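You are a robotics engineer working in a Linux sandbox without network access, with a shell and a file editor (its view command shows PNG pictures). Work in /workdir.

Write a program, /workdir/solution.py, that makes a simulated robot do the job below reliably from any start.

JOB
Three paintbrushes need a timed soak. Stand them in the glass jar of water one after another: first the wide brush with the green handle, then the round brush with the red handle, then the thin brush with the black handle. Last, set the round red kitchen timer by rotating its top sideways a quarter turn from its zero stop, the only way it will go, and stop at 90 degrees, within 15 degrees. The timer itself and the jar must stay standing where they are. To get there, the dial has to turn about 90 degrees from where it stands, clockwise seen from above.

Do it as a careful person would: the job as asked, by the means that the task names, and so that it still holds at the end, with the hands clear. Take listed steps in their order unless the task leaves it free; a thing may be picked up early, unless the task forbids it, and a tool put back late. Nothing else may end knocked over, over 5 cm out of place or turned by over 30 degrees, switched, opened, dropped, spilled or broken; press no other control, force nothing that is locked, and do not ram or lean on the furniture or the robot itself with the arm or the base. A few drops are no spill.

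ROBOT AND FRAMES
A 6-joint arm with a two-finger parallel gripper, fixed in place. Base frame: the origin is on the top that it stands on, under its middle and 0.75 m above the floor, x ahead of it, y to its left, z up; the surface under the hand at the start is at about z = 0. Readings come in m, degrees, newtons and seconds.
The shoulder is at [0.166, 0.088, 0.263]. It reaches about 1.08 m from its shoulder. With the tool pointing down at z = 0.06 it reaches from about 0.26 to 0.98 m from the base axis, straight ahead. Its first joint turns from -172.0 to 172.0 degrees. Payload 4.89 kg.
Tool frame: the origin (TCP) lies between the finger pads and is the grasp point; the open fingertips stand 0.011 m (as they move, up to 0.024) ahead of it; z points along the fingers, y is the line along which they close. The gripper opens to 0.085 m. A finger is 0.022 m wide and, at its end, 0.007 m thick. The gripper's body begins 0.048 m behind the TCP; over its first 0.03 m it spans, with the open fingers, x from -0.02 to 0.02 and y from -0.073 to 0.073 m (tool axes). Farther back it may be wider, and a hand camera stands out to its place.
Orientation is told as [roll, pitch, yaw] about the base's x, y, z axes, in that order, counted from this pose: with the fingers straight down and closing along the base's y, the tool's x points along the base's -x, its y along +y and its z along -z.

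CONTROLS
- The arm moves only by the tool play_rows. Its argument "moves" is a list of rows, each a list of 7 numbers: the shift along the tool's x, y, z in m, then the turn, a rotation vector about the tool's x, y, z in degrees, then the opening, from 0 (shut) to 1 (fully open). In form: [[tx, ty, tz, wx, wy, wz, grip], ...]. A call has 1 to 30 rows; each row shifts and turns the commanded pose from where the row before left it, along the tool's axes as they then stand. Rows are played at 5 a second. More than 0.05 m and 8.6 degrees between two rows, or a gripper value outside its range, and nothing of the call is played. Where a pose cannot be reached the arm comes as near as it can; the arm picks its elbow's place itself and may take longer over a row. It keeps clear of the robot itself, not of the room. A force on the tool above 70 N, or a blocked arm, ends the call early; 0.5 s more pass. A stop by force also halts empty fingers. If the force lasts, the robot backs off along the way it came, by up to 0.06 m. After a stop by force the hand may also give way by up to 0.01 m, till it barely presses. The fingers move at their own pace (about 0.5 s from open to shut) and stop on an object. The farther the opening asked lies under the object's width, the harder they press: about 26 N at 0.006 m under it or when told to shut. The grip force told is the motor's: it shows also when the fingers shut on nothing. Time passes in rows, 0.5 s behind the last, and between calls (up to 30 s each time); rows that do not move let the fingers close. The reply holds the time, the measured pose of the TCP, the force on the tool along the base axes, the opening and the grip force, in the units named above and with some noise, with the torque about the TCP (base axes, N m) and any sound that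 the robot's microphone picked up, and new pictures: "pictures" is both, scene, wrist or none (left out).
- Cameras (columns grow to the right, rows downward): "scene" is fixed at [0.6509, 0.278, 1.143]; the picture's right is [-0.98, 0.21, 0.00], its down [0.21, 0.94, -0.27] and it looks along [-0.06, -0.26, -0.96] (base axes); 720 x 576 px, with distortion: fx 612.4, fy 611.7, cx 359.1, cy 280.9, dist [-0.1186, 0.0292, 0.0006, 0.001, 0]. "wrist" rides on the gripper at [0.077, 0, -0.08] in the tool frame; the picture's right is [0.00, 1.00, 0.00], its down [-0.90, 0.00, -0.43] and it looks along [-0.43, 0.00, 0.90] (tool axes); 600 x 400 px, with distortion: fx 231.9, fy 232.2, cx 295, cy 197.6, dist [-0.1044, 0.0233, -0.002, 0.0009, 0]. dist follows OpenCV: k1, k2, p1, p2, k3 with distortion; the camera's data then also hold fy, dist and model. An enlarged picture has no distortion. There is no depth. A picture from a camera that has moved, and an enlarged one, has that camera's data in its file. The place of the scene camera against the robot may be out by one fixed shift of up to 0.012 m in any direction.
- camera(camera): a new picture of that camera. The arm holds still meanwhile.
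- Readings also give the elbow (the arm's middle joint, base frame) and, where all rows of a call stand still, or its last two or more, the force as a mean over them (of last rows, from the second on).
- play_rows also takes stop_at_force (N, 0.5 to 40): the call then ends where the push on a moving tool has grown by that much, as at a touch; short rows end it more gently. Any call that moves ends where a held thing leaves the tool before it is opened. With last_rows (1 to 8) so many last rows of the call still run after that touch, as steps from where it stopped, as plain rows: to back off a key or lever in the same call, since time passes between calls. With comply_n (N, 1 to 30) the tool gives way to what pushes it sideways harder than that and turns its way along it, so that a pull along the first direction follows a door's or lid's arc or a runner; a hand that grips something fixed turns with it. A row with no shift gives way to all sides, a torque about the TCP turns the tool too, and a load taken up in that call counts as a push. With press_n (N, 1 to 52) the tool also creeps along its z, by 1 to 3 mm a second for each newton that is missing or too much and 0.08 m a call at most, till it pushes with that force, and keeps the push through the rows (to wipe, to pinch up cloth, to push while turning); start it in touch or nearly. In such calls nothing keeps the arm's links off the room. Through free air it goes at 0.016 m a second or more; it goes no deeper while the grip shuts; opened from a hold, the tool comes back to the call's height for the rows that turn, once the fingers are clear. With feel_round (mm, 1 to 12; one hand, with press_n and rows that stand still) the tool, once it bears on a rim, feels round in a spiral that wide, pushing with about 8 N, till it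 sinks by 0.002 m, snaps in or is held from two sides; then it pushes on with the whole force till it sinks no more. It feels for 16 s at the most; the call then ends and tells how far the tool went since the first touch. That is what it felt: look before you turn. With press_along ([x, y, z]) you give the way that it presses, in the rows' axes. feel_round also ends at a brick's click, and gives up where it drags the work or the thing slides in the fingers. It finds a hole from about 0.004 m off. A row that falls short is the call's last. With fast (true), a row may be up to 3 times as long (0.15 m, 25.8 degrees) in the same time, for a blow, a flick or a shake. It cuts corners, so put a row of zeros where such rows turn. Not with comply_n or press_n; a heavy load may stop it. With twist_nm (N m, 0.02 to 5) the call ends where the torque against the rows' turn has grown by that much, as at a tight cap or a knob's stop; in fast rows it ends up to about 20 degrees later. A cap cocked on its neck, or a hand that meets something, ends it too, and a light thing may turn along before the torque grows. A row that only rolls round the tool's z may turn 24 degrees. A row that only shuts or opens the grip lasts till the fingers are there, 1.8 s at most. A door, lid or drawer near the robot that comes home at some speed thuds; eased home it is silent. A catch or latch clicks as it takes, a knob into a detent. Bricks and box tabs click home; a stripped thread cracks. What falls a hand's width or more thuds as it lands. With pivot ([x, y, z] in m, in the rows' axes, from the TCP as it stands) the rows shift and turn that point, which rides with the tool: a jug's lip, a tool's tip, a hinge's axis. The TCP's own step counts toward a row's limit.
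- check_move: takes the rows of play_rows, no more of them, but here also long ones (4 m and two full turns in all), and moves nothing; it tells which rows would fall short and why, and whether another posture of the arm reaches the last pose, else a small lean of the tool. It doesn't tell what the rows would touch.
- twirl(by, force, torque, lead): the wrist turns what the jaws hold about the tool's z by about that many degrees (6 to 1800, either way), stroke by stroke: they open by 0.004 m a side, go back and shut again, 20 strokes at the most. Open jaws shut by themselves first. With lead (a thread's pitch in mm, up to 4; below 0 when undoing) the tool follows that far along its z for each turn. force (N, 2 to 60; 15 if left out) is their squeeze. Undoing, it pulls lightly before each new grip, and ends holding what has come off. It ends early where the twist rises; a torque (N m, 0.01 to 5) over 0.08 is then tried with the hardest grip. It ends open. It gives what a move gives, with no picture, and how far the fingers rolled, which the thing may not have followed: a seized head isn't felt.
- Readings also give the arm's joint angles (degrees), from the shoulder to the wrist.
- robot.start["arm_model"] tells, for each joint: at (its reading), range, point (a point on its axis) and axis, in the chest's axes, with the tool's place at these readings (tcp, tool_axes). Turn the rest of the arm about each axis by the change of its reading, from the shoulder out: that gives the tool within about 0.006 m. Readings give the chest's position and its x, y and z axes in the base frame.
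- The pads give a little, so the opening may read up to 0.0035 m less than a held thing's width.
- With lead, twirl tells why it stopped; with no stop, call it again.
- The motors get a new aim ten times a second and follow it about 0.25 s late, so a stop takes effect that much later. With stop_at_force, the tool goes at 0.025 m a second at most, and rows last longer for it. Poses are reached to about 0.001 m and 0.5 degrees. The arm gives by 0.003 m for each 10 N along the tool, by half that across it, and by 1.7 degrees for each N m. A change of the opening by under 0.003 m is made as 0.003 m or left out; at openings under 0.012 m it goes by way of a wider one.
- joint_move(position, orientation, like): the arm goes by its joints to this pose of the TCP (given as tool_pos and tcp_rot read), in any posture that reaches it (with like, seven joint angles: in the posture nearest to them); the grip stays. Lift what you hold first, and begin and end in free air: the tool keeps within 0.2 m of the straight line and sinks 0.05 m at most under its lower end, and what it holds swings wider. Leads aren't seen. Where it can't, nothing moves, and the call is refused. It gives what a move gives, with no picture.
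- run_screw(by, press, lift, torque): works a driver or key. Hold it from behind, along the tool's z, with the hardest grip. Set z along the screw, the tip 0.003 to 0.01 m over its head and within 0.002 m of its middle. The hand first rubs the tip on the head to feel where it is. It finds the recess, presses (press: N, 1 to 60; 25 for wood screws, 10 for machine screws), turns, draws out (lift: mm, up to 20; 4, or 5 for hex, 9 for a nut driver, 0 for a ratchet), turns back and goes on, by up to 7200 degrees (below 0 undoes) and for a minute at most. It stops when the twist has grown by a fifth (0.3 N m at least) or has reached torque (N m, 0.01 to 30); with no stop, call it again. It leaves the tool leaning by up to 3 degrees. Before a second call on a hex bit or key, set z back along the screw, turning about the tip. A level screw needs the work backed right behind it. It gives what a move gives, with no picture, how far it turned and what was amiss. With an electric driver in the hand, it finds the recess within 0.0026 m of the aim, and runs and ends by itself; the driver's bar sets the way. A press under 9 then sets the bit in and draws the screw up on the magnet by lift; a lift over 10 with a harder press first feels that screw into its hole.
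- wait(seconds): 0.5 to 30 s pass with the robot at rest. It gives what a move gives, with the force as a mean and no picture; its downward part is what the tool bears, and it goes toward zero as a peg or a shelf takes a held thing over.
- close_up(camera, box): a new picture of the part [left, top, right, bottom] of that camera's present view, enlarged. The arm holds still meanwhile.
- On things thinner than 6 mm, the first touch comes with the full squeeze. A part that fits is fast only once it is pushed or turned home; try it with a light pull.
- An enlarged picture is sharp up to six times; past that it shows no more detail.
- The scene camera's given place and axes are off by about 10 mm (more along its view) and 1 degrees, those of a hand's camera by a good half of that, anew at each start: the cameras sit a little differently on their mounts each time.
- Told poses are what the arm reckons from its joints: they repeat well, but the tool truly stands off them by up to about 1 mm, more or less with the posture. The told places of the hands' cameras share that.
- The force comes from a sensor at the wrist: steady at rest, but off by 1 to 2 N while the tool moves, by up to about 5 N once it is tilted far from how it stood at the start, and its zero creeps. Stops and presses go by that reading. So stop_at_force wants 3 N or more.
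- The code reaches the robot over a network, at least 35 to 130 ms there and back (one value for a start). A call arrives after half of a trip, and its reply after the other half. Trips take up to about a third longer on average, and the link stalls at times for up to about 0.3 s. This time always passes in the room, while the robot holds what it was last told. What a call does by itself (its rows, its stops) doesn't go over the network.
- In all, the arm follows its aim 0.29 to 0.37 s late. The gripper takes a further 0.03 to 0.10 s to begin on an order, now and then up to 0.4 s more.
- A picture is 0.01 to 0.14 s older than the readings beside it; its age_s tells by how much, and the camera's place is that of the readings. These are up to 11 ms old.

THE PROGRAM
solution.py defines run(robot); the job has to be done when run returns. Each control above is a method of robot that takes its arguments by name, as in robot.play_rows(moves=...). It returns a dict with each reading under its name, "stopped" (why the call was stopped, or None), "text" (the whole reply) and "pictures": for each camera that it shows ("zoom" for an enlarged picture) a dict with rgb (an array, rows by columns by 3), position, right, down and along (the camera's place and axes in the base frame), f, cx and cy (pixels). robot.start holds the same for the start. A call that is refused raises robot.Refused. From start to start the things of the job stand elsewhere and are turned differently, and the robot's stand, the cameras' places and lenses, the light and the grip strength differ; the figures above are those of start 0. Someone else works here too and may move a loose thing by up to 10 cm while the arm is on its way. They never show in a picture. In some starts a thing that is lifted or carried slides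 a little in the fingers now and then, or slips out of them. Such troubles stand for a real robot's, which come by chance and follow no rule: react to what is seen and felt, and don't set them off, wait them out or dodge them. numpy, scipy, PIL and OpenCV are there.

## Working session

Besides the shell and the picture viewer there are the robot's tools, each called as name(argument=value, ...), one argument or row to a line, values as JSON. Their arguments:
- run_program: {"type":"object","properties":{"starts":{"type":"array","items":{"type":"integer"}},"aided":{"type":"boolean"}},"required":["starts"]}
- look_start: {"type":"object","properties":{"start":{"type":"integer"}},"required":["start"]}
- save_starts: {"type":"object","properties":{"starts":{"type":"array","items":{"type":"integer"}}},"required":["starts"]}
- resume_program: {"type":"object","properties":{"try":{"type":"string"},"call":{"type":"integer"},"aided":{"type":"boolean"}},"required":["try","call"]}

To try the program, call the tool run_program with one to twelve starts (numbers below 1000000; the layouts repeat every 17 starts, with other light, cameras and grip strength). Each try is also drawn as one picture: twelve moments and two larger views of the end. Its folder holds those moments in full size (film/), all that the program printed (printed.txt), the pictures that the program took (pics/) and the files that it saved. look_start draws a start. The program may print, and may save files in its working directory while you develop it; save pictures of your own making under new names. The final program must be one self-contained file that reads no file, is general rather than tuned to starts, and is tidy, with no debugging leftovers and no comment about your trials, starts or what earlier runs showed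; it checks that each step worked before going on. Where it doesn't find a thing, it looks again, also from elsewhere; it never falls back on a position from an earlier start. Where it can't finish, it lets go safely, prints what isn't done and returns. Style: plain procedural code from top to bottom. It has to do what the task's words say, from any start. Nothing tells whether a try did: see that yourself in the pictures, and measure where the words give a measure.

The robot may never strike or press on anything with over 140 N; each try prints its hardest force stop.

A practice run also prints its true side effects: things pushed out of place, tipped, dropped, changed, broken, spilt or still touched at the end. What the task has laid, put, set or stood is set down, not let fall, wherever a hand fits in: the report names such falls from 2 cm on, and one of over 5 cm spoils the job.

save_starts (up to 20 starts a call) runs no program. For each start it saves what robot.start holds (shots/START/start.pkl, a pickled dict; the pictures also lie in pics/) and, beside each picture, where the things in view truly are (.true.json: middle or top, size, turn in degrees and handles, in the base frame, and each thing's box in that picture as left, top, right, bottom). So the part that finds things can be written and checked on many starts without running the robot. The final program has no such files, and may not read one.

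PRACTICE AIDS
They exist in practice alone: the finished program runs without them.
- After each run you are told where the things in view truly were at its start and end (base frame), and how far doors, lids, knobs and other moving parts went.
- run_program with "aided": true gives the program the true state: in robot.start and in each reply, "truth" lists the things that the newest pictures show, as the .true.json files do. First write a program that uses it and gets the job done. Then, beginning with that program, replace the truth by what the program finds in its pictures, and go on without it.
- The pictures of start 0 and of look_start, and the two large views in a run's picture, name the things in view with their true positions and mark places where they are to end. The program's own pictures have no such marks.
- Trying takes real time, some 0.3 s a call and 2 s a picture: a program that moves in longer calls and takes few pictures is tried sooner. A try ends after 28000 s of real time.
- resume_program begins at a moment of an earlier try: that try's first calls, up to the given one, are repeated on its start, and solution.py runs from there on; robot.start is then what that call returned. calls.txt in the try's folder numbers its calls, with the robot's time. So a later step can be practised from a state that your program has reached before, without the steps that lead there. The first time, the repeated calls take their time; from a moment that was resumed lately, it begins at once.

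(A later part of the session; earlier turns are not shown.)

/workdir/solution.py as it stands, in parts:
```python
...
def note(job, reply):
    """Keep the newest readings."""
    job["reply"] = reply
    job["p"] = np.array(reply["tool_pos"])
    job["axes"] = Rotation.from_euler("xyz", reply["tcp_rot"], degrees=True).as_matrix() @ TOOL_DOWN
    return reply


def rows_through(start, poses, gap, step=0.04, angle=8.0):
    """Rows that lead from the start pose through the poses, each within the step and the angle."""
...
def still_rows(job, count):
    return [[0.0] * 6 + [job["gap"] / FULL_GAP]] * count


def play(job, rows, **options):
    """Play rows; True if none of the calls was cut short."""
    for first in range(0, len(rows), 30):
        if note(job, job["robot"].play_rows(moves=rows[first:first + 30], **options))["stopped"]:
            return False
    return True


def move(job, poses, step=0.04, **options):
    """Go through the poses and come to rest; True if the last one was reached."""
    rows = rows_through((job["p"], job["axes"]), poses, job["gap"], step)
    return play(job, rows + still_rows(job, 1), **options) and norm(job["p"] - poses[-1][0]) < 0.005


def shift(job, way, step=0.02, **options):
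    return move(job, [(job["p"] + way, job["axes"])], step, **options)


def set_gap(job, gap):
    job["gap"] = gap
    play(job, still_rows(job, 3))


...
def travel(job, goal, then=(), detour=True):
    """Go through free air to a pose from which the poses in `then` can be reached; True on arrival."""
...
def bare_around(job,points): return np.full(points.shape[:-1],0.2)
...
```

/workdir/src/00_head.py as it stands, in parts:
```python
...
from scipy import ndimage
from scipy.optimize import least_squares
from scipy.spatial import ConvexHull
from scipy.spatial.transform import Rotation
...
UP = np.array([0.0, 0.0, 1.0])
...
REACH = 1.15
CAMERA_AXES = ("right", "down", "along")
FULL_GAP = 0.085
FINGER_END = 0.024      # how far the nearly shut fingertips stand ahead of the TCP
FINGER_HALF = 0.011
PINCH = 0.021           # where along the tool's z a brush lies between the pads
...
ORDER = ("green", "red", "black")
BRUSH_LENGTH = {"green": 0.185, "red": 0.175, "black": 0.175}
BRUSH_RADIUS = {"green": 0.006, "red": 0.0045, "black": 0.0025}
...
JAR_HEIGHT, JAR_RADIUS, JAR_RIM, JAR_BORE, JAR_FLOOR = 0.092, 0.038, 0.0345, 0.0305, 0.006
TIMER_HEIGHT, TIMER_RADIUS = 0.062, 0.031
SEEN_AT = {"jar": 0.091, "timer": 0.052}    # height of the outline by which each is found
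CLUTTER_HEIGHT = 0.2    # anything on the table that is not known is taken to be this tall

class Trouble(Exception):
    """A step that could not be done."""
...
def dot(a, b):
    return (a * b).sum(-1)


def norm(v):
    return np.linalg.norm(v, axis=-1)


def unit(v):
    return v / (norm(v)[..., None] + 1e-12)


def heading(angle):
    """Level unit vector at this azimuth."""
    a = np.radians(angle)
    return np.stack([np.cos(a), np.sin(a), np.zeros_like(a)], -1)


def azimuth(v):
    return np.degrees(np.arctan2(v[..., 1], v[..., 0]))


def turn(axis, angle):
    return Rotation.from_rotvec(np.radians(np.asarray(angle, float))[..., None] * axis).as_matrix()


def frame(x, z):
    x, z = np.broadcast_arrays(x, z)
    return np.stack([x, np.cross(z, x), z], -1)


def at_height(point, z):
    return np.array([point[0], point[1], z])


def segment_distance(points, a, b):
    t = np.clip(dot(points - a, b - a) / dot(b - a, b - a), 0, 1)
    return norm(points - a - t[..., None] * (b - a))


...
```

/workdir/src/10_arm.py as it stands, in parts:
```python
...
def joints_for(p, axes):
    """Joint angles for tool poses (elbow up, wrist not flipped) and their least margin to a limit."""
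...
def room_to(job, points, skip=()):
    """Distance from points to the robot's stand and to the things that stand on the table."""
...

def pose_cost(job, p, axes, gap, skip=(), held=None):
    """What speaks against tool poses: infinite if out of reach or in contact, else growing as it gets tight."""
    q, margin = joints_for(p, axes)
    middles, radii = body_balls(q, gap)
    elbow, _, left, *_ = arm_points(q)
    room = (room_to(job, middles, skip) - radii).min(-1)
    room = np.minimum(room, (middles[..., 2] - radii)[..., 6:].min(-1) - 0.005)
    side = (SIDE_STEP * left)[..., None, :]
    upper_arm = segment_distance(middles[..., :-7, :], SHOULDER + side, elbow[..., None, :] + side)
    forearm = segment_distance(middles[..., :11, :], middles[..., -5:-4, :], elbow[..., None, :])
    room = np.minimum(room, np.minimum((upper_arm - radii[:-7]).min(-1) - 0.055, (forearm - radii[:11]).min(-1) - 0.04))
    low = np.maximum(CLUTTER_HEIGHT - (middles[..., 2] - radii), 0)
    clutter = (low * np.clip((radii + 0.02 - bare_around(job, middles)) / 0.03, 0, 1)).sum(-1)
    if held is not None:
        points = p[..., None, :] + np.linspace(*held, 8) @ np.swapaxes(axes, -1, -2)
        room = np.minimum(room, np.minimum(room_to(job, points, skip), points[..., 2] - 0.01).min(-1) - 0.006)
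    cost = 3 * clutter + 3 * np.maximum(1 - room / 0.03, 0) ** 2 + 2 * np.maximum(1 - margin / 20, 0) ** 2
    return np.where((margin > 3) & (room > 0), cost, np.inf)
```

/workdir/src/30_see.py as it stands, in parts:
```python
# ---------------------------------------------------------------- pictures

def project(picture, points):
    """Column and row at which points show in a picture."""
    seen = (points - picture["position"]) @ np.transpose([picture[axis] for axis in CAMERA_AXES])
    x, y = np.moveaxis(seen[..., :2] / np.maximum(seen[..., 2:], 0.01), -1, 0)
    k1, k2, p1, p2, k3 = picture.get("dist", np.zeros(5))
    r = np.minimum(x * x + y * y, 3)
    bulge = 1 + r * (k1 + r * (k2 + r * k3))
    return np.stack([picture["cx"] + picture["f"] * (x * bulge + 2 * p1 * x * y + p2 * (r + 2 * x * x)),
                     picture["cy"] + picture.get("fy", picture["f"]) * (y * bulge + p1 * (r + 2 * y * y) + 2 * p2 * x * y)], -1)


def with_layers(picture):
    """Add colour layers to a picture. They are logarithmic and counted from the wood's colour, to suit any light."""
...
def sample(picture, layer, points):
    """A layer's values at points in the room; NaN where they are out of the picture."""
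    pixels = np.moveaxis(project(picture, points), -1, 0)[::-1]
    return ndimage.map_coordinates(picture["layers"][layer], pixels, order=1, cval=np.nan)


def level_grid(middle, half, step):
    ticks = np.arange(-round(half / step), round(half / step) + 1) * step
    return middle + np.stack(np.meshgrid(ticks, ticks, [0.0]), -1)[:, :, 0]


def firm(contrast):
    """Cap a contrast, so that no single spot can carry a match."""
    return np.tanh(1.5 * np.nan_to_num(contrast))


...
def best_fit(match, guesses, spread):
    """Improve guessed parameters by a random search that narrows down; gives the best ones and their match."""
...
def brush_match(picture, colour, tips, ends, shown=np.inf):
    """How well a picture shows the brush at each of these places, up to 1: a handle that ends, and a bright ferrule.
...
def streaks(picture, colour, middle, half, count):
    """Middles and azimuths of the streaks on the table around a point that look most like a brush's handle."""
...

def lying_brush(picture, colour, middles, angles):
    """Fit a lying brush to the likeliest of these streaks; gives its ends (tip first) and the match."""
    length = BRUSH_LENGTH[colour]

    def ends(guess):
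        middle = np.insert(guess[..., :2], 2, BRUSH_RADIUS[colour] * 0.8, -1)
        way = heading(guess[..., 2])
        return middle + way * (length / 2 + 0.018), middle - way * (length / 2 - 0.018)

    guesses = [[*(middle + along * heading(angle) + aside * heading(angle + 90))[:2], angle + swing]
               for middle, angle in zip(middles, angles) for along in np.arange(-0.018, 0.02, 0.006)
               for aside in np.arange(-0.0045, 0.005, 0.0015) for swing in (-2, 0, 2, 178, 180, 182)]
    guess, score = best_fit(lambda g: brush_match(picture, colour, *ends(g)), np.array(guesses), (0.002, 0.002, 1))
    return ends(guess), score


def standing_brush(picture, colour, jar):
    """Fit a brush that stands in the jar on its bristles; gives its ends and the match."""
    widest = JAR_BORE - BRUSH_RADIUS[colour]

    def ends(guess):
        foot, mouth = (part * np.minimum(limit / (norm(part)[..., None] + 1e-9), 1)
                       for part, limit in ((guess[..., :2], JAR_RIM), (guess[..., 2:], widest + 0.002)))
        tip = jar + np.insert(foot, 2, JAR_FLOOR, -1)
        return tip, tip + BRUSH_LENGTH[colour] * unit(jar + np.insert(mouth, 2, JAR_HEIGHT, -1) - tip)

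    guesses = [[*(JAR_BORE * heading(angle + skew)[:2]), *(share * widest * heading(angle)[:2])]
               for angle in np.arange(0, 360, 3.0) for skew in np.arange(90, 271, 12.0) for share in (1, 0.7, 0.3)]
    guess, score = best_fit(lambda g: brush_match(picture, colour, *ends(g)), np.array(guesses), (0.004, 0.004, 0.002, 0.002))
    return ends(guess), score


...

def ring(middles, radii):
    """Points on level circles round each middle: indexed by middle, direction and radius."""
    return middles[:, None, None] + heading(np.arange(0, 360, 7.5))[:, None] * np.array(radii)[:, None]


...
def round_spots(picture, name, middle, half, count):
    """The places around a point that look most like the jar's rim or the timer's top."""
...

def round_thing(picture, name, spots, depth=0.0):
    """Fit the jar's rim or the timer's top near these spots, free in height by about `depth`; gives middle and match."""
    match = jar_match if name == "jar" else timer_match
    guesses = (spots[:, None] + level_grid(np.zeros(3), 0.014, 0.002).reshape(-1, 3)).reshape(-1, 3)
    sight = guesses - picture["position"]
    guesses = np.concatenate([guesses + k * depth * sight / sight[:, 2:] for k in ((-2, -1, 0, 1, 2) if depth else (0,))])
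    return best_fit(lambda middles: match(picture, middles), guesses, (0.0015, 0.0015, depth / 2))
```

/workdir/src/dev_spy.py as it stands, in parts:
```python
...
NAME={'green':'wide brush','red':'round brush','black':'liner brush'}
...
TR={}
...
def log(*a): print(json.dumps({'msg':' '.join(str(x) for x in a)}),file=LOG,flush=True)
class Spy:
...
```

View /workdir/tmp/a.png

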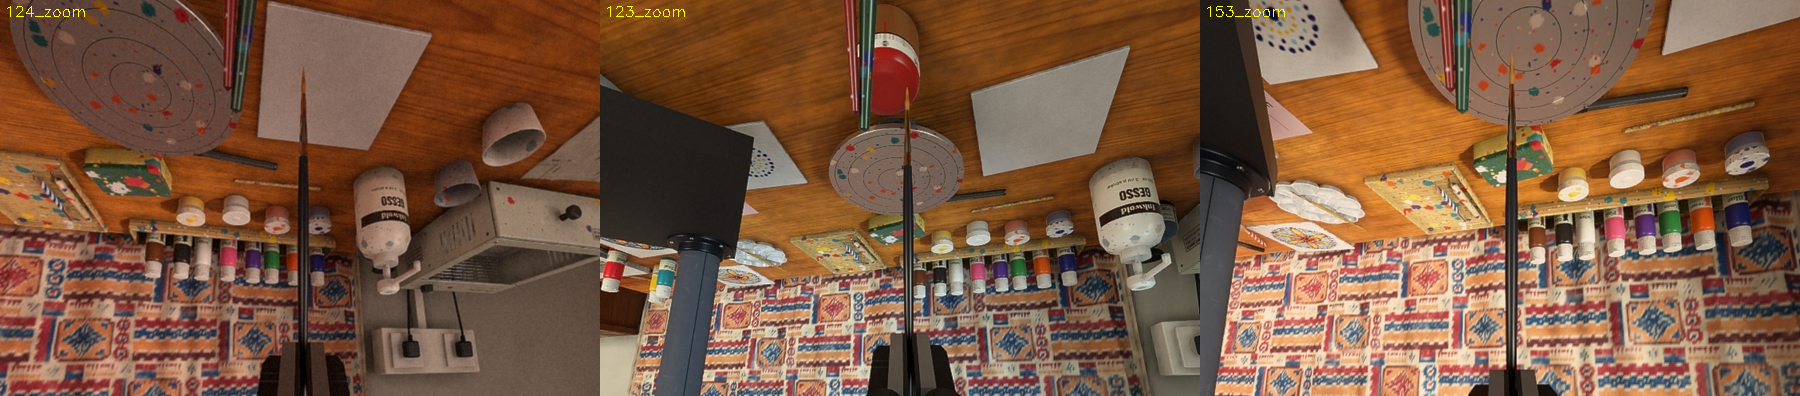

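```bash
cd /workdir && python3 - <<'EOF'
s=open('src/30_see.py').read()
a=s.index('def standing_brush');b=s.index('def ring(')
s=s[:a]+'''def standing_brush(views, colour, jar):
    """Fit a brush that stands in the jar on its bristles to some pictures; gives its ends and the match."""
    widest = JAR_BORE - BRUSH_RADIUS[colour]

    def ends(guess):
        foot, mouth = (part * np.minimum(limit / (norm(part)[..., None] + 1e-9), 1)
                       for part, limit in ((guess[..., :2], JAR_RIM), (guess[..., 2:], widest + 0.002)))
        tip = jar + np.insert(foot, 2, JAR_FLOOR, -1)
        return tip, tip + BRUSH_LENGTH[colour] * unit(jar + np.insert(mouth, 2, JAR_HEIGHT, -1) - tip)

    def match(guess):
        return np.mean([brush_match(picture, colour, *ends(guess)) for picture in views], 0)

    guesses = [[*(JAR_BORE * heading(angle + skew)[:2]), *(share * widest * heading(angle)[:2])]
               for angle in np.arange(0, 360, 3.0) for skew in np.arange(90, 271, 12.0) for share in (1, 0.7, 0.3)]
    guess, score = best_fit(match, np.array(guesses), (0.004, 0.004, 0.002, 0.002))
    return np.array(ends(guess)), score


def held_brush(picture, colour, p, axes, held):
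    """Fit the brush in the hand, which may have slid or swung between the pads; gives its ends (tool axes), match."""
    reach, _, _ = grip_of(held)
    way = unit(held[0] - held[1])
    pivot = held[0] - reach * way
    shown = reach - 0.02 if colour == "black" else np.inf       # black doesn't show between the dark fingers

    def ends(guess):
        spin = turn(np.array([0.0, 1, 0]), -guess[..., 1])
        return [pivot + np.einsum("...ij,...j", spin, end - pivot + guess[..., :1] * way) + guess[..., [aside]] * (0, 1, 0)
                for end, aside in zip(held, (2, 3))]

    def match(guess):
        slide, swing = guess[:, 0], guess[:, 1]
        unlikely = 2 * np.abs(slide) + np.abs(swing) / 1000
        if reach > 0.11:        # held by its butt, a brush can only swing down
            unlikely += np.maximum(-swing, 0) / 40
        if colour == "black":
            unlikely += 6 * np.abs(slide) + 0.08 * np.tanh(np.abs(swing) / 6)
        return brush_match(picture, colour, *(p + end @ axes.T for end in ends(guess)), shown) - unlikely

    guesses = itertools.product(np.arange(-0.008, 0.03, 0.004), np.arange(-40, 51, 2.0), *[(-0.002, 0, 0.002)] * 2)
    guess, score = best_fit(match, np.array(list(guesses)), (0.002, 1.5, 0.001, 0.001))
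    return np.array(ends(guess)) * (1, 0, 1), score


'''+s[b:]
s=s.replace("    return ends(guess), score\n\n\ndef standing_brush","    return np.array(ends(guess)), score\n\n\ndef standing_brush")
s+='''

def finds(picture, name, middle, half, count):
    """Where a brush may lie, or the jar or the timer stand, around a point: (points, match), best first."""
    if name in ORDER:
        found = [lying_brush(picture, name, *streak) for streak in zip(*streaks(picture, name, middle, half, count))]
    else:
        spots = [at_height(middle, SEEN_AT[name]), *round_spots(picture, name, middle, half, count)]
        found = [(place[None], score) for place, score in (round_thing(picture, name, spot) for spot in spots)]
    return sorted(found, key=lambda find: -find[1])


def timer_side(picture, timer):
    """Unwrap the side of the timer that faces the camera.

    Gives the timer's place, the azimuths that are seen, and for each the ink of the digits and the pointer's red;
    or None where the white band doesn't show.
    """
    azimuths = np.round(azimuth(picture["position"] - timer)).astype(int) + np.arange(-50, 51)

    def side(layer, places, heights):
        round_it = TIMER_RADIUS * heading(azimuths.astype(float))[:, None] + np.array(heights)[:, None] * UP
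        return sample(picture, layer, places[..., None, None, :] + round_it)

    def match(places):
        red = side("red", places, (BAND_TOP + 0.0012, BAND_TOP - 0.0012))
        warm = side("warmth", places, (BAND_FOOT - 0.0022, BAND_FOOT + 0.0012))
        return (firm(red[..., 0] - red[..., 1]) + firm(warm[..., 0] - warm[..., 1])).mean(-1) / 2

    place, score = best_fit(match, level_grid(timer, 0.008, 0.001).reshape(-1, 3), (0.001, 0.001, 0))
    if score < 0.45:
        return None
    light = np.nan_to_num(side("g", place, np.linspace(BAND_TOP - 0.0055, BAND_TOP - 0.002, 8)).mean(-1))
    ink = ndimage.uniform_filter1d(ndimage.grey_closing(light, 25) - light, 3)
    red = np.nan_to_num(side("red", place, np.linspace(BAND_FOOT - 0.01, BAND_FOOT - 0.004, 6)).min(-1))
    return place, azimuths % 360, np.tanh(ink / 0.15) - 0.5, red - ndimage.grey_opening(red, 13)
'''
s=s.replace('''def lying_brush(picture, colour, middles, angles):
    """Fit a lying brush to the likeliest of these streaks; gives its ends (tip first) and the match."""''','''def lying_brush(picture, colour, middle, angle):
    """Fit a lying brush to a streak; gives its ends (tip first) and the match."""''')
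s=s.replace('''        middle = np.insert(guess[..., :2], 2, BRUSH_RADIUS[colour] * 0.8, -1)
        way = heading(guess[..., 2])
        return middle + way * (length / 2 + 0.018), middle - way * (length / 2 - 0.018)''','''        handle = np.insert(guess[..., :2], 2, BRUSH_RADIUS[colour] * 0.8, -1)
        way = heading(guess[..., 2])
        return handle + way * (length / 2 + 0.018), handle - way * (length / 2 - 0.018)''')
s=s.replace('''               for middle, angle in zip(middles, angles) for along in np.arange(-0.018, 0.02, 0.006)
               for aside in np.arange(-0.0045, 0.005, 0.0015) for swing in (-2, 0, 2, 178, 180, 182)]''','''               for along in np.arange(-0.02, 0.021, 0.004) for aside in np.arange(-0.0045, 0.005, 0.0015)
               for swing in (-2, 0, 2, 178, 180, 182)]''')
s=s.replace('''def round_thing(picture, name, spots, depth=0.0):
    """Fit the jar's rim or the timer's top near these spots,''','''def round_thing(picture, name, spot, depth=0.0):
    """Fit the jar's rim or the timer's top near a spot,''').replace("guesses = (spots[:, None] + level_grid(np.zeros(3), 0.014, 0.002).reshape(-1, 3)).reshape(-1, 3)","guesses = level_grid(spot, 0.014, 0.002).reshape(-1, 3)")
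open('src/30_see.py','w').write(s)
s=open('src/00_head.py').read()
s=s.replace('''TIMER_HEIGHT, TIMER_RADIUS = 0.062, 0.031
''','''TIMER_HEIGHT, TIMER_RADIUS, BAND_TOP, BAND_FOOT = 0.062, 0.031, 0.047, 0.0335
''').replace('"timer": 0.052}','"timer": 0.049}')
s=s.replace('''CLUTTER_HEIGHT = 0.2 ''','''MAP_STEP = 0.005
CLUTTER_HEIGHT = 0.2 ''')
open('src/00_head.py','w').write(s)
s=open('src/10_arm.py').read()
s=s.replace('''def pose_cost(''','''def bare_around(job, points):
    """How far it is, on the level, from points to the nearest spot that isn't known to be bare wood."""
    cells = np.moveaxis((points[..., 1::-1] + REACH) / MAP_STEP, -1, 0).round().astype(int)
    return job["bare around"][tuple(cells.clip(0, len(job["bare around"]) - 1))]


def pose_cost(''')
open('src/10_arm.py','w').write(s)
EOF
cat > src/35_look.py <<'EOF'


# ---------------------------------------------------------------- looking

SURE = {"green": 0.45, "red": 0.45, "black": 0.4, "jar": 0.3, "timer": 0.55}    # matches that leave no doubt


def corrected(job, camera, picture):
    offset = job["offset"][camera]
    return dict(picture, position=picture["position"] + (job["axes"] @ offset if camera == "wrist" else offset))


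def look(job, camera, middle=None, radius=None):
    """A new picture; with a middle and a radius, an enlarged one of that ball."""
    if middle is None:
        return with_layers(corrected(job, camera, job["robot"].camera(camera=camera)["pictures"][camera]))
    whole = dict(job["cameras"][camera])
    if camera == "wrist":
        whole.update({key: job["axes"] @ whole[key] for key in CAMERA_AXES}, position=job["p"] + job["axes"] @ whole["position"])
    whole = corrected(job, camera, whole)
    size = np.array(whole["rgb"].shape[1::-1])
    half = size * np.clip(radius * whole["f"] / dot(middle - whole["position"], whole["along"]) / size[1], 1 / 12, 0.45)
    centre = np.clip(project(whole, middle), half, size - half)
    reply = job["robot"].close_up(camera=camera, box=[int(v) for v in (*(centre - half), *(centre + half))])
    return with_layers(corrected(job, camera, reply["pictures"]["zoom"]))


def view(job, target, distance, facing=None, sight=15):
    """Bring the hand's camera to a distance from a target that then lies `sight` degrees off the fingers' way.

    The camera stands toward the azimuth `facing` if one is given and can be reached. True on arrival.
    """
    tilts = np.repeat([0, 15, 30], [1, 8, 8])
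    leans = turn(heading(45.0 * np.arange(len(tilts))), tilts)
    axes = (leans[:, None] @ frame(heading(np.arange(0, 360, 15.0)), -UP)).reshape(-1, 3, 3)
    ahead = np.array([-np.sin(np.radians(sight)), 0, np.cos(np.radians(sight))])
    p = target - axes @ (job["cameras"]["wrist"]["position"] + distance * ahead)
    cost = pose_cost(job, p, axes, job["gap"], held=job["held"]) + np.repeat(tilts, 24) / 12
    cost += np.abs(joints_for(p, axes)[0] - joints_for(job["p"], job["axes"])[0]).max(-1) / 200
    if facing is not None:
        cost += 4 * norm(heading(azimuth(axes[..., 0])) - heading(facing))
    return any(travel(job, (p[i], axes[i])) for i in np.argsort(cost)[:5] if np.isfinite(cost[i]))


def note_place(job, name, points):
    if name in ORDER:
        job["lying"][name] = points
    else:
        job["places"][name] = at_height(points[0], 0)


def search(job, name, camera, picture):
    """Look for a thing all over a picture and make sure of it in an enlarged one; True if it was found."""
    middle = picture["position"] - picture["along"] * picture["position"][2] / min(picture["along"][2], -0.5)
    found = finds(picture, name, middle, 0.85 if camera == "scene" else 0.45, 14 if name == "black" else 6)
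    for points, score in found[:5]:
        if score > 0.1:
            close = look(job, camera, points.mean(0), 0.125 if name in ORDER else 0.09)
            for points, score in finds(close, name, points.mean(0), 0.06, 2):
                jar = job["places"].get("jar")
                in_jar = name in ORDER and jar is not None and segment_distance(jar, *points) < JAR_BORE
                if score > SURE[name] and not in_jar:
                    note_place(job, name, points)
                    return True
    return False


def locate(job, name):
    """Find a brush on the table, the jar or the timer anew; where it doesn't show, look from elsewhere."""
    job["lying"].pop(name, None)
    if search(job, name, "scene", look(job, "scene")):
        return True
    set_gap(job, FULL_GAP if job["held"] is None else job["gap"])
    ahead = azimuth(job["cameras"]["scene"]["position"])
    for far, swing in ((0.45, 0), (0.45, 50), (0.45, -50), (0.75, 0), (0.75, 30), (0.75, -30)):
        if view(job, far * heading(ahead + swing), 0.42):
            if any(search(job, name, camera, look(job, camera)) for camera in ("scene", "wrist")):
                return True
    return False


def look_down_at(job, name, distance, facing=None, depth=0.0):
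    """Look at the jar or the timer from above, wherever it is now; gives the picture and the middle seen in it."""
    for _ in range(3):
        target = at_height(job["places"][name], SEEN_AT[name])
        if not view(job, target, distance, facing):
            raise Trouble(f"the hand's camera cannot get over the {name}")
        picture = look(job, "wrist", target + 0.03 * UP, 0.1)
        spot = finds(picture, name, target, 0.07, 2)[0][0][0]
        middle, score = round_thing(picture, name, spot, depth)
        if score > SURE[name] + 0.15:
            note_place(job, name, middle[None])
            if norm((middle - target)[:2]) < 0.04:
                return picture, middle
        elif not locate(job, name):
            break
    raise Trouble(f"the {name} cannot be found")


def calibrate(job):
    """Find how far both cameras stand off their told places, from where the jar's rim shows as the hand turns."""
    by_scene = job["places"]["jar"]
    middles, turns = [], []
    for _ in range(6):
        facing = azimuth(turns[-1][:, 0]) + 120 if turns else None
        middles.append(look_down_at(job, "jar", 0.2, facing, depth=0.008)[1])
        turns.append(job["axes"])
        if len(turns) >= 3:
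            # For each view: seen middle + axes @ offset = the rim's true middle. The last rows keep the offset small.
            terms = np.concatenate([np.c_[axes, -np.eye(3, 2)] for axes in turns[-3:]] + [0.05 * np.eye(3, 5)])
            wanted = np.concatenate([SEEN_AT["jar"] * UP - middle for middle in middles[-3:]] + [np.zeros(3)])
            solution = np.linalg.lstsq(terms, wanted, rcond=None)[0]
            if np.abs(terms @ solution - wanted).max() < 0.004:
                break
    else:
        raise Trouble("the views of the jar do not agree")
    job["places"]["jar"] = at_height(solution[3:], 0)
    job["offset"]["wrist"] = solution[:3]
    if norm(job["places"]["jar"] - by_scene) < 0.045:
        job["offset"]["scene"] = job["places"]["jar"] - by_scene
        for things, name in [(job["places"], "timer")] + [(job["lying"], colour) for colour in ORDER]:
            if name in things:
                things[name] = things[name] + job["offset"]["scene"]


def map_bare_wood(job, picture):
    """Add what a scene picture shows of bare wood to the map. Brushes, jar and timer don't count as clutter."""
    grid = level_grid(np.zeros(3), REACH, MAP_STEP)
    bare = (sample(picture, "warmth", grid) > 0.65) & (np.abs(sample(picture, "tint", grid)) < 0.3)
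    for name, place in job["places"].items():
        sight = at_height(place, SEEN_AT[name]) - picture["position"]
        bare |= segment_distance(grid, place, picture["position"] - sight * picture["position"][2] / sight[2]) < 0.052
    for ends in job["lying"].values():
        bare |= segment_distance(grid, *ends) < 0.012
    job["bare"] = job["bare"] | ndimage.median_filter(bare, 7)
    job["bare around"] = MAP_STEP * ndimage.distance_transform_edt(job["bare"])


def survey(job):
    """Find the things of the job, calibrate the cameras and map the bare part of the table."""
    first = job["robot"].start["pictures"]["scene"]
    missing = [name for name in ("jar", "timer", *ORDER) if not search(job, name, "scene", with_layers(first))]
    for name in missing:
        if not locate(job, name):
            raise Trouble(f"the {TITLE[name]} cannot be found")
    set_gap(job, FULL_GAP)
    calibrate(job)
    map_bare_wood(job, with_layers(corrected(job, "scene", first)))
    map_bare_wood(job, look(job, "scene"))
    look_down_at(job, "timer", 0.25)
    map_bare_wood(job, look(job, "scene"))
    job["table"] = ConvexHull(np.concatenate([list(job["places"].values()), *job["lying"].values()])[:, :2])


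def look_into_jar(job, colours):
    """See from two sides or more which of these brushes stand in the jar, and how."""
    set_gap(job, FULL_GAP)
    views, facing = [], None
    for step in (150, 100, 170, None):
        picture, _ = look_down_at(job, "jar", 0.3, facing)
        views.append(dict(picture, position=picture["position"] - job["places"]["jar"]))
        if len(views) >= 2:
            fits = {colour: standing_brush(views[-2:], colour, np.zeros(3)) for colour in colours}
            standing = {colour: job["places"]["jar"] + ends for colour, (ends, score) in fits.items() if score > 0.28}
            if len(standing) == len(colours) or step is None:
                break
        facing = azimuth(job["axes"][:, 0]) + step
    job["standing"] = standing
EOF
python3 - <<'EOF'
s=open('/workdir/src/00_head.py').read()
s=s.replace('''BRUSH_LENGTH =''','''TITLE = {"green": "wide green brush", "red": "round red brush", "black": "thin black brush", "jar": "jar", "timer": "timer"}
BRUSH_LENGTH =''').replace("from scipy.optimize import least_squares\n","")
open('/workdir/src/00_head.py','w').write(s)
EOF
cat > src/40_brush.py <<'EOF'


# ---------------------------------------------------------------- brushes

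OPEN_FOR_BRUSH = 0.036
OPEN_TO_LET_GO = 0.028
HOVER = 0.075


def grasp_pose(tip, way, grip):
    """Tool pose on a lying brush. `way` points to the bristles; grip is (distance from the tip, slant, camera side)."""
    reach, slant, side = grip
    cos, sin = np.cos(np.radians(slant)), np.sin(np.radians(slant))
    axes = frame(side * (cos * way + sin * UP), sin * way - cos * UP)
    p = tip - reach * way - PINCH * axes[..., 2]
    p[..., 2] = FINGER_END * cos + FINGER_HALF * abs(sin) + 0.001
    return p, axes


def grip_of(held):
    """The grip that goes with a held brush's ends."""
    way = unit(held[0] - held[1])
    return dot(held[0] - PINCH * UP, way), np.clip(np.degrees(np.arcsin(way[2])), -45, 45), np.sign(way[0])


def hover_over(pose):
    p, axes = pose
    return p + HOVER * unit(UP - axes[..., 2]), axes


def grasp_cost(job, colour, tip, way, grip):
    """What speaks against a grip on a lying brush, other brushes under the fingers included."""
    p, axes = grasp_pose(tip, way, grip)
    cost = pose_cost(job, p, axes, OPEN_FOR_BRUSH) + pose_cost(job, *hover_over((p, axes)), OPEN_FOR_BRUSH)
    swept = (tip - grip[0] * way)[..., None, :] + np.linspace(-0.025, 0.025, 5)[:, None] * axes[..., None, :, 1]
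    for other, ends in job["lying"].items():
        if other != colour:
            cost = cost + 30 * np.maximum(1 - segment_distance(swept, *ends).min(-1) / 0.028, 0)
    return cost


def standing_grips(colour):
    """Grips from which a brush can be stood in the jar, each with its drawback."""
    return [((BRUSH_LENGTH[colour] - 0.047, slant, 1), abs(slant - 31) / 8) for slant in (30, 35, 25, 20)]


def ranked_grips(job, colour):
    """Grips on a lying brush, best first, each with whether it will do for standing the brush up."""
    tip, end = job["lying"][colour]
    choices = [(grip, drawback, True) for grip, drawback in standing_grips(colour)]
    flattest = 20 if colour == "black" else 0       # only a slanted finger's corner gets down to so thin a handle
    choices += [((reach, slant, side), 8 + abs(abs(slant) - flattest) / 10 + abs(reach - 0.08) * 40
                 + (side * slant < 0) + (side < 0), False)
                for reach in (0.06, 0.08, 0.1) for slant in range(-40, 41, 10) for side in (1, -1)]
    costs = [drawback + grasp_cost(job, colour, tip, unit(tip - end), grip) for grip, drawback, _ in choices]
    return [(choices[i][0], choices[i][2]) for i in np.argsort(costs) if np.isfinite(costs[i])]


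def holds_brush(job):
    """Whether the brush that was picked up is still between the fingers."""
    if job["reply"]["finger_gap"] < 0.0015:
        job["held"] = None
    return job["held"] is not None


def hover_over_brush(job, colour):
    """Bring the open hand over a brush and look, until the brush is where the hand is; gives the grip, or None."""
    for _ in range(4):
        tip, end = job["lying"][colour]
        for grip, will_do in ranked_grips(job, colour)[:6]:
            pose = grasp_pose(tip, unit(tip - end), grip)
            if travel(job, hover_over(pose), [pose]):
                break
        else:
            raise Trouble(f"the {TITLE[colour]} is out of reach")
        found = finds(look(job, "wrist"), colour, (tip + end) / 2, 0.14, 4)
        if not found or found[0][1] < SURE[colour] - 0.1:
            return None
        job["lying"][colour] = found[0][0]
        if norm(job["lying"][colour] - (tip, end)).max() < 0.012:
            return grip, will_do
    return None


def pick_up(job, colour):
    """Take a brush from the table, if it is there; True if the grip will do for standing it in the jar."""
    set_gap(job, OPEN_FOR_BRUSH + 0.02)
    choice = hover_over_brush(job, colour)
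    tip, end = job["lying"].pop(colour)
    if choice is None:
        return False
    p, axes = grasp_pose(tip, unit(tip - end), choice[0])
    job["gap"] = OPEN_FOR_BRUSH
    if move(job, [(hover_over((p, axes))[0] * 0.4 + p * 0.6, axes)], 0.02, stop_at_force=8):
        move(job, [(p + 0.008 * UP, axes), (p - 0.006 * UP, axes)], 0.003, stop_at_force=3)
    if job["p"][2] < p[2] + 0.008:      # the fingertips are on the table, and not on something else
        set_gap(job, 0.016)
        set_gap(job, 0.0)
        job["held"] = ((np.array([tip, end]) - job["p"]) @ job["axes"]) * (1, 0, 1)
    move(job, [hover_over((job["p"], job["axes"]))], 0.015)
    return choice[1]


def look_at_held(job, colour):
    """See how the brush sits in the hand; gives how far its tip is from where it was thought to be."""
    tip, end = job["p"] + job["held"] @ job["axes"].T
    picture = look(job, "wrist", 0.7 * tip + 0.3 * end, 0.06) if colour == "black" else look(job, "wrist")
    held, score = held_brush(picture, colour, job["p"], job["axes"], job["held"])
    moved = norm(held[0] - job["held"][0])
    if score < 0.3 or moved < 0.005:
        return 0.0
    job["held"] = held
    return moved


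def let_go(job):
    """Open the fingers a little and draw them off the brush."""
    set_gap(job, OPEN_TO_LET_GO)
    job["held"] = None
    shift(job, HOVER * unit(UP - 2 * job["axes"][:, 2]), 0.015)


def ranked_beds(job, colour):
    """Bare places (tip, way) for the held brush from which it can be taken up by a better grip, best first."""
    length, hull = BRUSH_LENGTH[colour], job["table"]
    spans = [np.arange(low, high, 0.02) for low, high in zip(hull.min_bound, hull.max_bound)]
    x, y, angle = (v.ravel() for v in np.meshgrid(*spans, np.arange(0, 360, 15.0)))
    way = heading(angle)
    tips = np.stack([x, y, 0 * x], -1) + way * length / 2
    points = tips[:, None] - np.linspace(0, length, 9)[:, None] * way[:, None]
    inside = -(points[:, 1:-1, :2] @ hull.equations[:, :2].T + hull.equations[:, 2]).max((1, 2))
    room = np.min([bare_around(job, points), room_to(job, points) - 0.01]
                  + [segment_distance(points, *ends) - 0.015 for ends in job["lying"].values()], (0, 2))
    usable = (inside > -0.005) & (room > 0.015)
    tips, way = tips[usable], way[usable]
    cost = (grasp_cost(job, colour, tips, way, grip_of(job["held"]))
            + grasp_cost(job, colour, tips, way, standing_grips(colour)[0][0]) + 3 * norm(tips - job["p"])
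            + 3 * np.maximum(1 - room[usable] / 0.06, 0) + 3 * np.maximum(1 - inside[usable] / 0.04, 0))
    return [(tips[i], way[i]) for i in np.argsort(cost)[:8] if np.isfinite(cost[i])]


def lay_down(job, colour):
    """Lay the held brush on a bare part of the table, turned so that it can be taken up by a better grip."""
    for tip, way in ranked_beds(job, colour):
        pose = grasp_pose(tip, way, grip_of(job["held"]))
        if travel(job, hover_over(pose), [pose]) or not holds_brush(job):
            break
    else:
        raise Trouble(f"there is no free place to lay the {TITLE[colour]} down")
    if not holds_brush(job):
        return
    look_at_held(job, colour)
    p, axes = grasp_pose(tip, way, grip_of(job["held"]))
    move(job, [hover_over((p, axes)), (p + 0.025 * UP, axes)], 0.02)
    move(job, [(p - 0.006 * UP, axes)], 0.003, stop_at_force=4)
    shift(job, 0.002 * UP)
    job["lying"][colour] = np.array([tip, tip - BRUSH_LENGTH[colour] * way])
    let_go(job)


def entry_pose(held, foot, rise, spin):
    """Tool pose that puts the held brush's tip on the foot point with its handle along `rise`."""
    tip, end = held
    down = unit(tip - end)
    in_hand = frame(unit(UP - down[2] * down), down)
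    across = heading(spin)
    axes = frame(unit(across - dot(across, rise)[..., None] * rise), -rise) @ in_hand.T
    return foot - axes @ tip, axes


def ranked_entries(job, colour, tried):
    """Ways to put the held brush in the jar, best first: (foot point, direction upward, spin about it)."""
    jar, radius = job["places"]["jar"], BRUSH_RADIUS[colour]
    disc = np.concatenate([np.zeros((1, 3)), heading(np.arange(0, 360, 45.0)) / 2, heading(np.arange(0, 360, 22.5))])
    foot = jar + JAR_FLOOR * UP + np.repeat(disc, len(disc), 0) * (JAR_BORE - 0.011)
    mouth = jar + JAR_HEIGHT * UP + np.tile(disc, (len(disc), 1)) * (JAR_BORE - radius - 0.007)
    rise = unit(mouth - foot)
    points = foot[:, None] + np.linspace(0, 0.2, 41)[:, None] * rise[:, None]
    room = np.min([np.full(len(foot), 0.012)] + [segment_distance(points, *ends).min(1) - radius - BRUSH_RADIUS[other]
                                                  for other, ends in job["standing"].items()], 0)
    lean = np.degrees(np.arccos(rise[:, 2]))
    line_cost = 8 * (1 - room / 0.012) + abs(lean - 14) / 6 + 30 * norm((foot - jar)[:, :2]) + 70 * norm((mouth - jar)[:, :2])
    for earlier_foot, earlier_rise in tried:
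        line_cost += 4 * np.maximum(1 - norm(points - earlier_foot - np.linspace(0, 0.2, 41)[:, None] * earlier_rise).mean(1) / 0.02, 0)
    overhang = jar + 0.08 * unit(rise * (1, 1, 0))       # a brush sinks the way it leans: keep it off the work to come
    for place in [job["places"]["timer"], *(end for _, end in job["lying"].values())]:
        line_cost += 4 * np.maximum(1 - norm(overhang - place) / 0.14, 0)
    best = np.repeat(np.argsort(line_cost)[:150], 24)
    foot, rise, spin = foot[best], rise[best], np.tile(np.arange(0, 360, 15.0), 150)
    p, axes = entry_pose(job["held"], foot, rise, spin)
    tilt = np.degrees(np.arccos(-axes[:, 2, 2]))
    cost = line_cost[best] + tilt / 10 + np.abs(joints_for(p, axes)[0] - joints_for(job["p"], job["axes"])[0]).max(-1) / 150
    for back, weight in ((0, 1), (0.04, 0.3), (0.17, 0.3)):
        cost += weight * pose_cost(job, p + back * rise, axes, OPEN_TO_LET_GO)
    return [(foot[i], rise[i], spin[i]) for i in np.argsort(cost)[:8] if np.isfinite(cost[i])]


def stand_in_jar(job, colour):
    """Carry the held brush to the jar, lower it to the bottom and let go. Where it can't, the brush is still held."""
    tried = []
    for attempt in range(5):
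        if attempt == 0 or tried:
            look_down_at(job, "jar", 0.3)
            if holds_brush(job):
                look_at_held(job, colour)
        if not holds_brush(job):
            return
        for foot, rise, spin in ranked_entries(job, colour, tried):
            p, axes = entry_pose(job["held"], foot, rise, spin)
            if travel(job, (p + 0.17 * rise, axes), [(p, axes)]) or not holds_brush(job):
                break
        else:
            return
        if not holds_brush(job) or look_at_held(job, colour):
            continue
        if move(job, [(p + 0.12 * rise, axes)], 0.02):
            move(job, [(p, axes)], 0.004, stop_at_force=3)
        if dot(job["p"] - p, rise) < 0.016 or not holds_brush(job):
            look(job, "wrist")
            shift(job, 0.001 * rise)
            let_go(job)
            shift(job, 0.06 * UP)
            job["standing"][colour] = np.array([foot, foot + BRUSH_LENGTH[colour] * rise])
            return
        move(job, [(p + 0.17 * rise, axes)], 0.015)
        tried.append((foot, rise))


def soak(job, colour):
    """Get a brush to stand in the jar beside those that are there, and see that it does."""
    for _ in range(8):
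        if colour not in job["lying"] and not locate(job, colour):
            raise Trouble(f"the {TITLE[colour]} cannot be found")
        will_do = pick_up(job, colour)
        if holds_brush(job) and will_do:
            stand_in_jar(job, colour)
            if not holds_brush(job):
                look_into_jar(job, {*job["standing"], colour})
                if colour in job["standing"]:
                    return
        if holds_brush(job):
            lay_down(job, colour)
    raise Trouble(f"the {TITLE[colour]} could not be stood in the jar")
EOF
cat > src/50_timer.py <<'EOF'


# ---------------------------------------------------------------- timer

OPEN_FOR_TIMER = 0.02
TIMER_PRESS = 13.0      # newtons; the push keeps the timer's loose base from turning with its top
DIAL_GOAL = 91          # it runs back slowly by itself


def read_timer(job, facing):
    """Look at the timer from one side after another until the pointer on its base shows.

    Gives the pointer's azimuth (None if it stays hidden) and, for each azimuth, how well the digits fit a zero there.
    """
    set_gap(job, FULL_GAP)
    ink, pointer = np.zeros(360), None
    for swing in (0, 90, 180, 270):
        target = job["places"]["timer"] + BAND_FOOT * UP
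        if view(job, target, 0.26, facing + swing, sight=34):
            side = timer_side(look(job, "wrist", target, 0.045), job["places"]["timer"])
            if side is not None:
                _, azimuths, ink[azimuths], red = side
                if red.max() > 0.4:
                    pointer = azimuths[round(np.average(np.arange(len(red)), weights=red > 0.7 * red.max()))]
                    break
    digits = np.concatenate([np.arange(-4, 5)] + [number + np.arange(-7, 8) for number in (60, 120, 240, 300)])
    return pointer, (ink[(np.arange(360)[:, None] + digits) % 360] + 0).sum(-1)


def dial_angle(before, now, turned):
    """How far the dial stands from its zero, by readings from before and after the hand has turned by `turned`."""
    zeros, angles = np.meshgrid(np.arange(360), np.arange(-5, round(turned) + 20))
    fit = now[1][(zeros - angles) % 360] - np.abs(angles - turned) / 40
    pointer = before[0] if now[0] is None else now[0]
    fit = fit + before[1][zeros] if pointer is None else np.where(zeros == pointer, fit, -np.inf)
    return angles.flat[fit.argmax()]


def dial_pose(job, facing, slant):
    """Tool pose with both fingertips on the middle of the timer's top."""
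    cos, sin = np.cos(np.radians(slant)), np.sin(np.radians(slant))
    axes = frame(cos * heading(facing) + sin * UP, sin * heading(facing) - cos * UP)
    touch = np.array([-np.sign(slant) * FINGER_HALF, 0, FINGER_END])
    return job["places"]["timer"] + TIMER_HEIGHT * UP - axes @ touch, axes


def ranked_strokes(job, angle):
    """Strokes that turn the dial clockwise by the angle or an even part of it, best first: (facings, slant)."""
    now = joints_for(job["p"], job["axes"])[0]
    found = []
    for parts, slant, first in itertools.product((1, 2, 3), (0, 15, 25, 35, 45), np.arange(0, 360, 10.0)):
        facings = first - np.linspace(0, angle / parts, int(abs(angle) / parts / 5) + 2)
        p, axes = dial_pose(job, facings, slant)
        q = joints_for(p, axes)[0]
        cost = pose_cost(job, p, axes, OPEN_FOR_TIMER, ("timer",)) + pose_cost(job, p + 0.04 * UP, axes, OPEN_FOR_TIMER)
        if np.isfinite(cost).all() and np.abs(np.diff(q, axis=0)).max() < 25:
            found.append((cost.max() + slant / 8 + 2 * parts + np.abs(q[0] - now).max() / 150, facings, slant))
    return [stroke[1:] for stroke in sorted(found, key=lambda f: f[0])]


def twist_dial(job, angle):
    """Press the fingertips on the timer's top and twist it clockwise; gives the angle that the hand went through."""
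    set_gap(job, OPEN_FOR_TIMER)
    for facings, slant in ranked_strokes(job, angle)[:25]:
        stroke = list(zip(*dial_pose(job, facings, slant)))
        p, axes = stroke[0]
        if travel(job, (p + 0.04 * UP, axes), stroke[:1] + stroke[1::3] + stroke[-1:]):
            break
    else:
        raise Trouble("the timer is out of reach")
    (seen,), score = finds(look(job, "wrist"), "timer", job["places"]["timer"], 0.12, 2)[0]
    if score > 0.7 and norm((seen - job["places"]["timer"])[:2]) > 0.007:
        look_down_at(job, "timer", 0.25)
        return 0.0
    move(job, [(p + 0.014 * UP, axes)], 0.015)
    move(job, [(p - 0.006 * UP, axes)], 0.003, stop_at_force=3)
    if abs(job["p"][2] - p[2]) > 0.005:     # the fingertips haven't met the flat of the top
        shift(job, 0.04 * UP, 0.01)
        look_down_at(job, "timer", 0.25)
        return 0.0
    press = dict(press_n=TIMER_PRESS, press_along=[float(v) for v in axes.T @ -UP])
    play(job, still_rows(job, 6), **press)
    before = azimuth(job["axes"][:, 1])
    play(job, rows_through(stroke[0], stroke[1:], job["gap"]) + still_rows(job, 2), **press)
    turned = (before - azimuth(job["axes"][:, 1]) + 180) % 360 - 180
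    shift(job, 0.04 * UP, 0.01)
    return turned


def set_timer(job):
    """Turn the dial until it is read to stand a quarter turn from its zero."""
    look_down_at(job, "timer", 0.25)
    look_down_at(job, "timer", 0.25, azimuth(job["axes"][:, 0]) + 90)
    before = read_timer(job, azimuth(job["axes"][:, 0]))
    angle = 0.0
    for _ in range(3):
        for _ in range(6):
            if abs(DIAL_GOAL - angle) > 5:
                angle += twist_dial(job, DIAL_GOAL + 2 - angle)
        angle = dial_angle(before, read_timer(job, before[0] or 0), angle)
        if abs(DIAL_GOAL - angle) <= 7:
            return
    raise Trouble(f"the dial stands at about {angle:.0f} degrees")
EOF
cat > src/60_run.py <<'EOF'


# ---------------------------------------------------------------- the job

def new_job(robot):
    """All that is known while working: the hand's state, the cameras, and where the things are."""
    cells = level_grid(np.zeros(3), REACH, MAP_STEP).shape[:2]
    job = {"robot": robot, "gap": FULL_GAP, "held": None, "lying": {}, "standing": {}, "places": {},
           "offset": {"scene": np.zeros(3), "wrist": np.zeros(3)}, "cameras": dict(robot.start["pictures"]),
           "bare": np.zeros(cells, bool), "bare around": np.zeros(cells)}
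    note(job, robot.start)
    wrist = job["cameras"]["wrist"]
    job["cameras"]["wrist"] = dict(wrist, position=(wrist["position"] - job["p"]) @ job["axes"],
                                   **{axis: wrist[axis] @ job["axes"] for axis in CAMERA_AXES})
    return job


def stop_safely(job, colour):
    """Set down what is still held, and take the hand up."""
    if holds_brush(job):
        try:
            lay_down(job, colour)
        except Trouble:
            shift(job, -job["p"][2] * UP, 0.004, stop_at_force=3)
            let_go(job)
    shift(job, max(0.25 - job["p"][2], 0) * UP, stop_at_force=10)


def run(robot):
    job = new_job(robot)
    colour, timer_set = None, False
    try:
        survey(job)
        for _ in range(6):
            waiting = [colour for colour in ORDER if colour not in job["standing"]]
            if waiting:
                colour = waiting[0]
                soak(job, colour)
            elif not timer_set:
                set_timer(job)
                timer_set = True
                look_into_jar(job, ORDER)
    except (Trouble, robot.Refused) as trouble:
        print(f"Stopped: {trouble}.")
        stop_safely(job, colour)
    undone = [f"the {TITLE[colour]} is not in the jar" for colour in ORDER if colour not in job["standing"]]
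    undone += [] if timer_set else ["the timer is not set"]
    print("Not done: " + "; ".join(undone) + "." if undone else "Done: three brushes soak and the timer is set.")
EOF
cat > src/dev_tail.py <<'EOF'
def _wrap(name,fmt):
    f=globals()[name]
    def g(*a,**k):
        r=f(*a,**k)
        try: log(name,fmt(a,r))
        except Exception as e: log(name,'logerr',e)
        return r
    globals()[name]=g
_r=lambda v,k=1000:np.round(np.array(v,float)*k).astype(int).tolist()
def _true_ends(c):
    t=TR[NAME[c]];L=BRUSH_LENGTH[c];m=np.array(t['centre']);s=np.clip((t['foot_top_z'][1]-t['foot_top_z'][0]-2*BRUSH_RADIUS[c]*.9)/L,0,1)
    if s<.1:s=0
    u=heading(t['yaw'])*np.sqrt(1-s*s)-UP*s
    return np.array([m+u*L/2,m-u*L/2])
def _err(job,n):
    if n in ORDER: return _r(norm(job['lying'][n]-_true_ends(n)).max()) if n in job['lying'] and NAME[n] in TR else None
    k={'jar':'rinse jar','timer':'dial'}[n]
    return _r(norm((job['places'][n]-TR[k]['centre'])[:2])) if n in job['places'] and k in TR else None
_wrap('search',lambda a,r:(a[1],a[2],r,_err(a[0],a[1])))
_wrap('finds',lambda a,r:(a[1],[_r(s,100) for _,s in r[:4]]))
_wrap('locate',lambda a,r:(a[1],r))
_wrap('calibrate',lambda a,r:(_r(a[0]['offset']['wrist']),_r(a[0]['offset']['scene']),_err(a[0],'jar')))
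_wrap('look_down_at',lambda a,r:(a[1],_err(a[0],a[1])))
_wrap('hover_over_brush',lambda a,r:(a[1],r and (_r(r[0][0]),r[0][1:],r[1]),_err(a[0],a[1])))
_wrap('pick_up',lambda a,r:(a[1],_r(a[0]['reply']['finger_gap'],10000)/10))
_wrap('lay_down',lambda a,r:a[1])
_wrap('held_brush',lambda a,r:(a[1],_r(r[1],100),'tip',_r(r[0][0]-a[4][0])[::2],'miderr',_r(r[0].mean(0)-(TR[NAME[a[1]]]['centre']-a[2])@a[3])[::2] if NAME[a[1]] in TR else ''))
_wrap('standing_brush',lambda a,r:(a[1],_r(r[1],100),_r(norm(r[0]+at_height(TR['rinse jar']['centre'],0)-_true_ends(a[1]))) if NAME[a[1]] in TR else ''))
_wrap('ranked_entries',lambda a,r:(len(a[2]),len(r)))
_wrap('timer_side',lambda a,r:r and (_r(r[3].max(),100),_r(norm((r[0]-TR['dial']['centre'])[:2]),10000)/10 if 'dial' in TR else ''))
_wrap('read_timer',lambda a,r:(r[0],int(r[1].argmax()),_r(r[1].max(),1)))
_wrap('dial_angle',lambda a,r:(int(r),_r(a[2],1),TR.get('dial',{}).get('now')))
_wrap('twist_dial',lambda a,r:_r(r,1))
_run=run
def run(robot): _run(Spy(robot))
EOF
cat > build.sh <<'EOF'
#!/bin/sh
cd /workdir
if [ "$1" = final ]; then cat src/[0-9]*.py > solution.py; else cat src/[0-9]*.py src/dev_spy.py src/dev_tail.py > solution.py; fi
python3 -m py_compile solution.py
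EOF
chmod +x build.sh; ./build.sh; python3 -m pyflakes solution.py 2>&1 | head
```

```text
python3.13: No module named pyflakes
```

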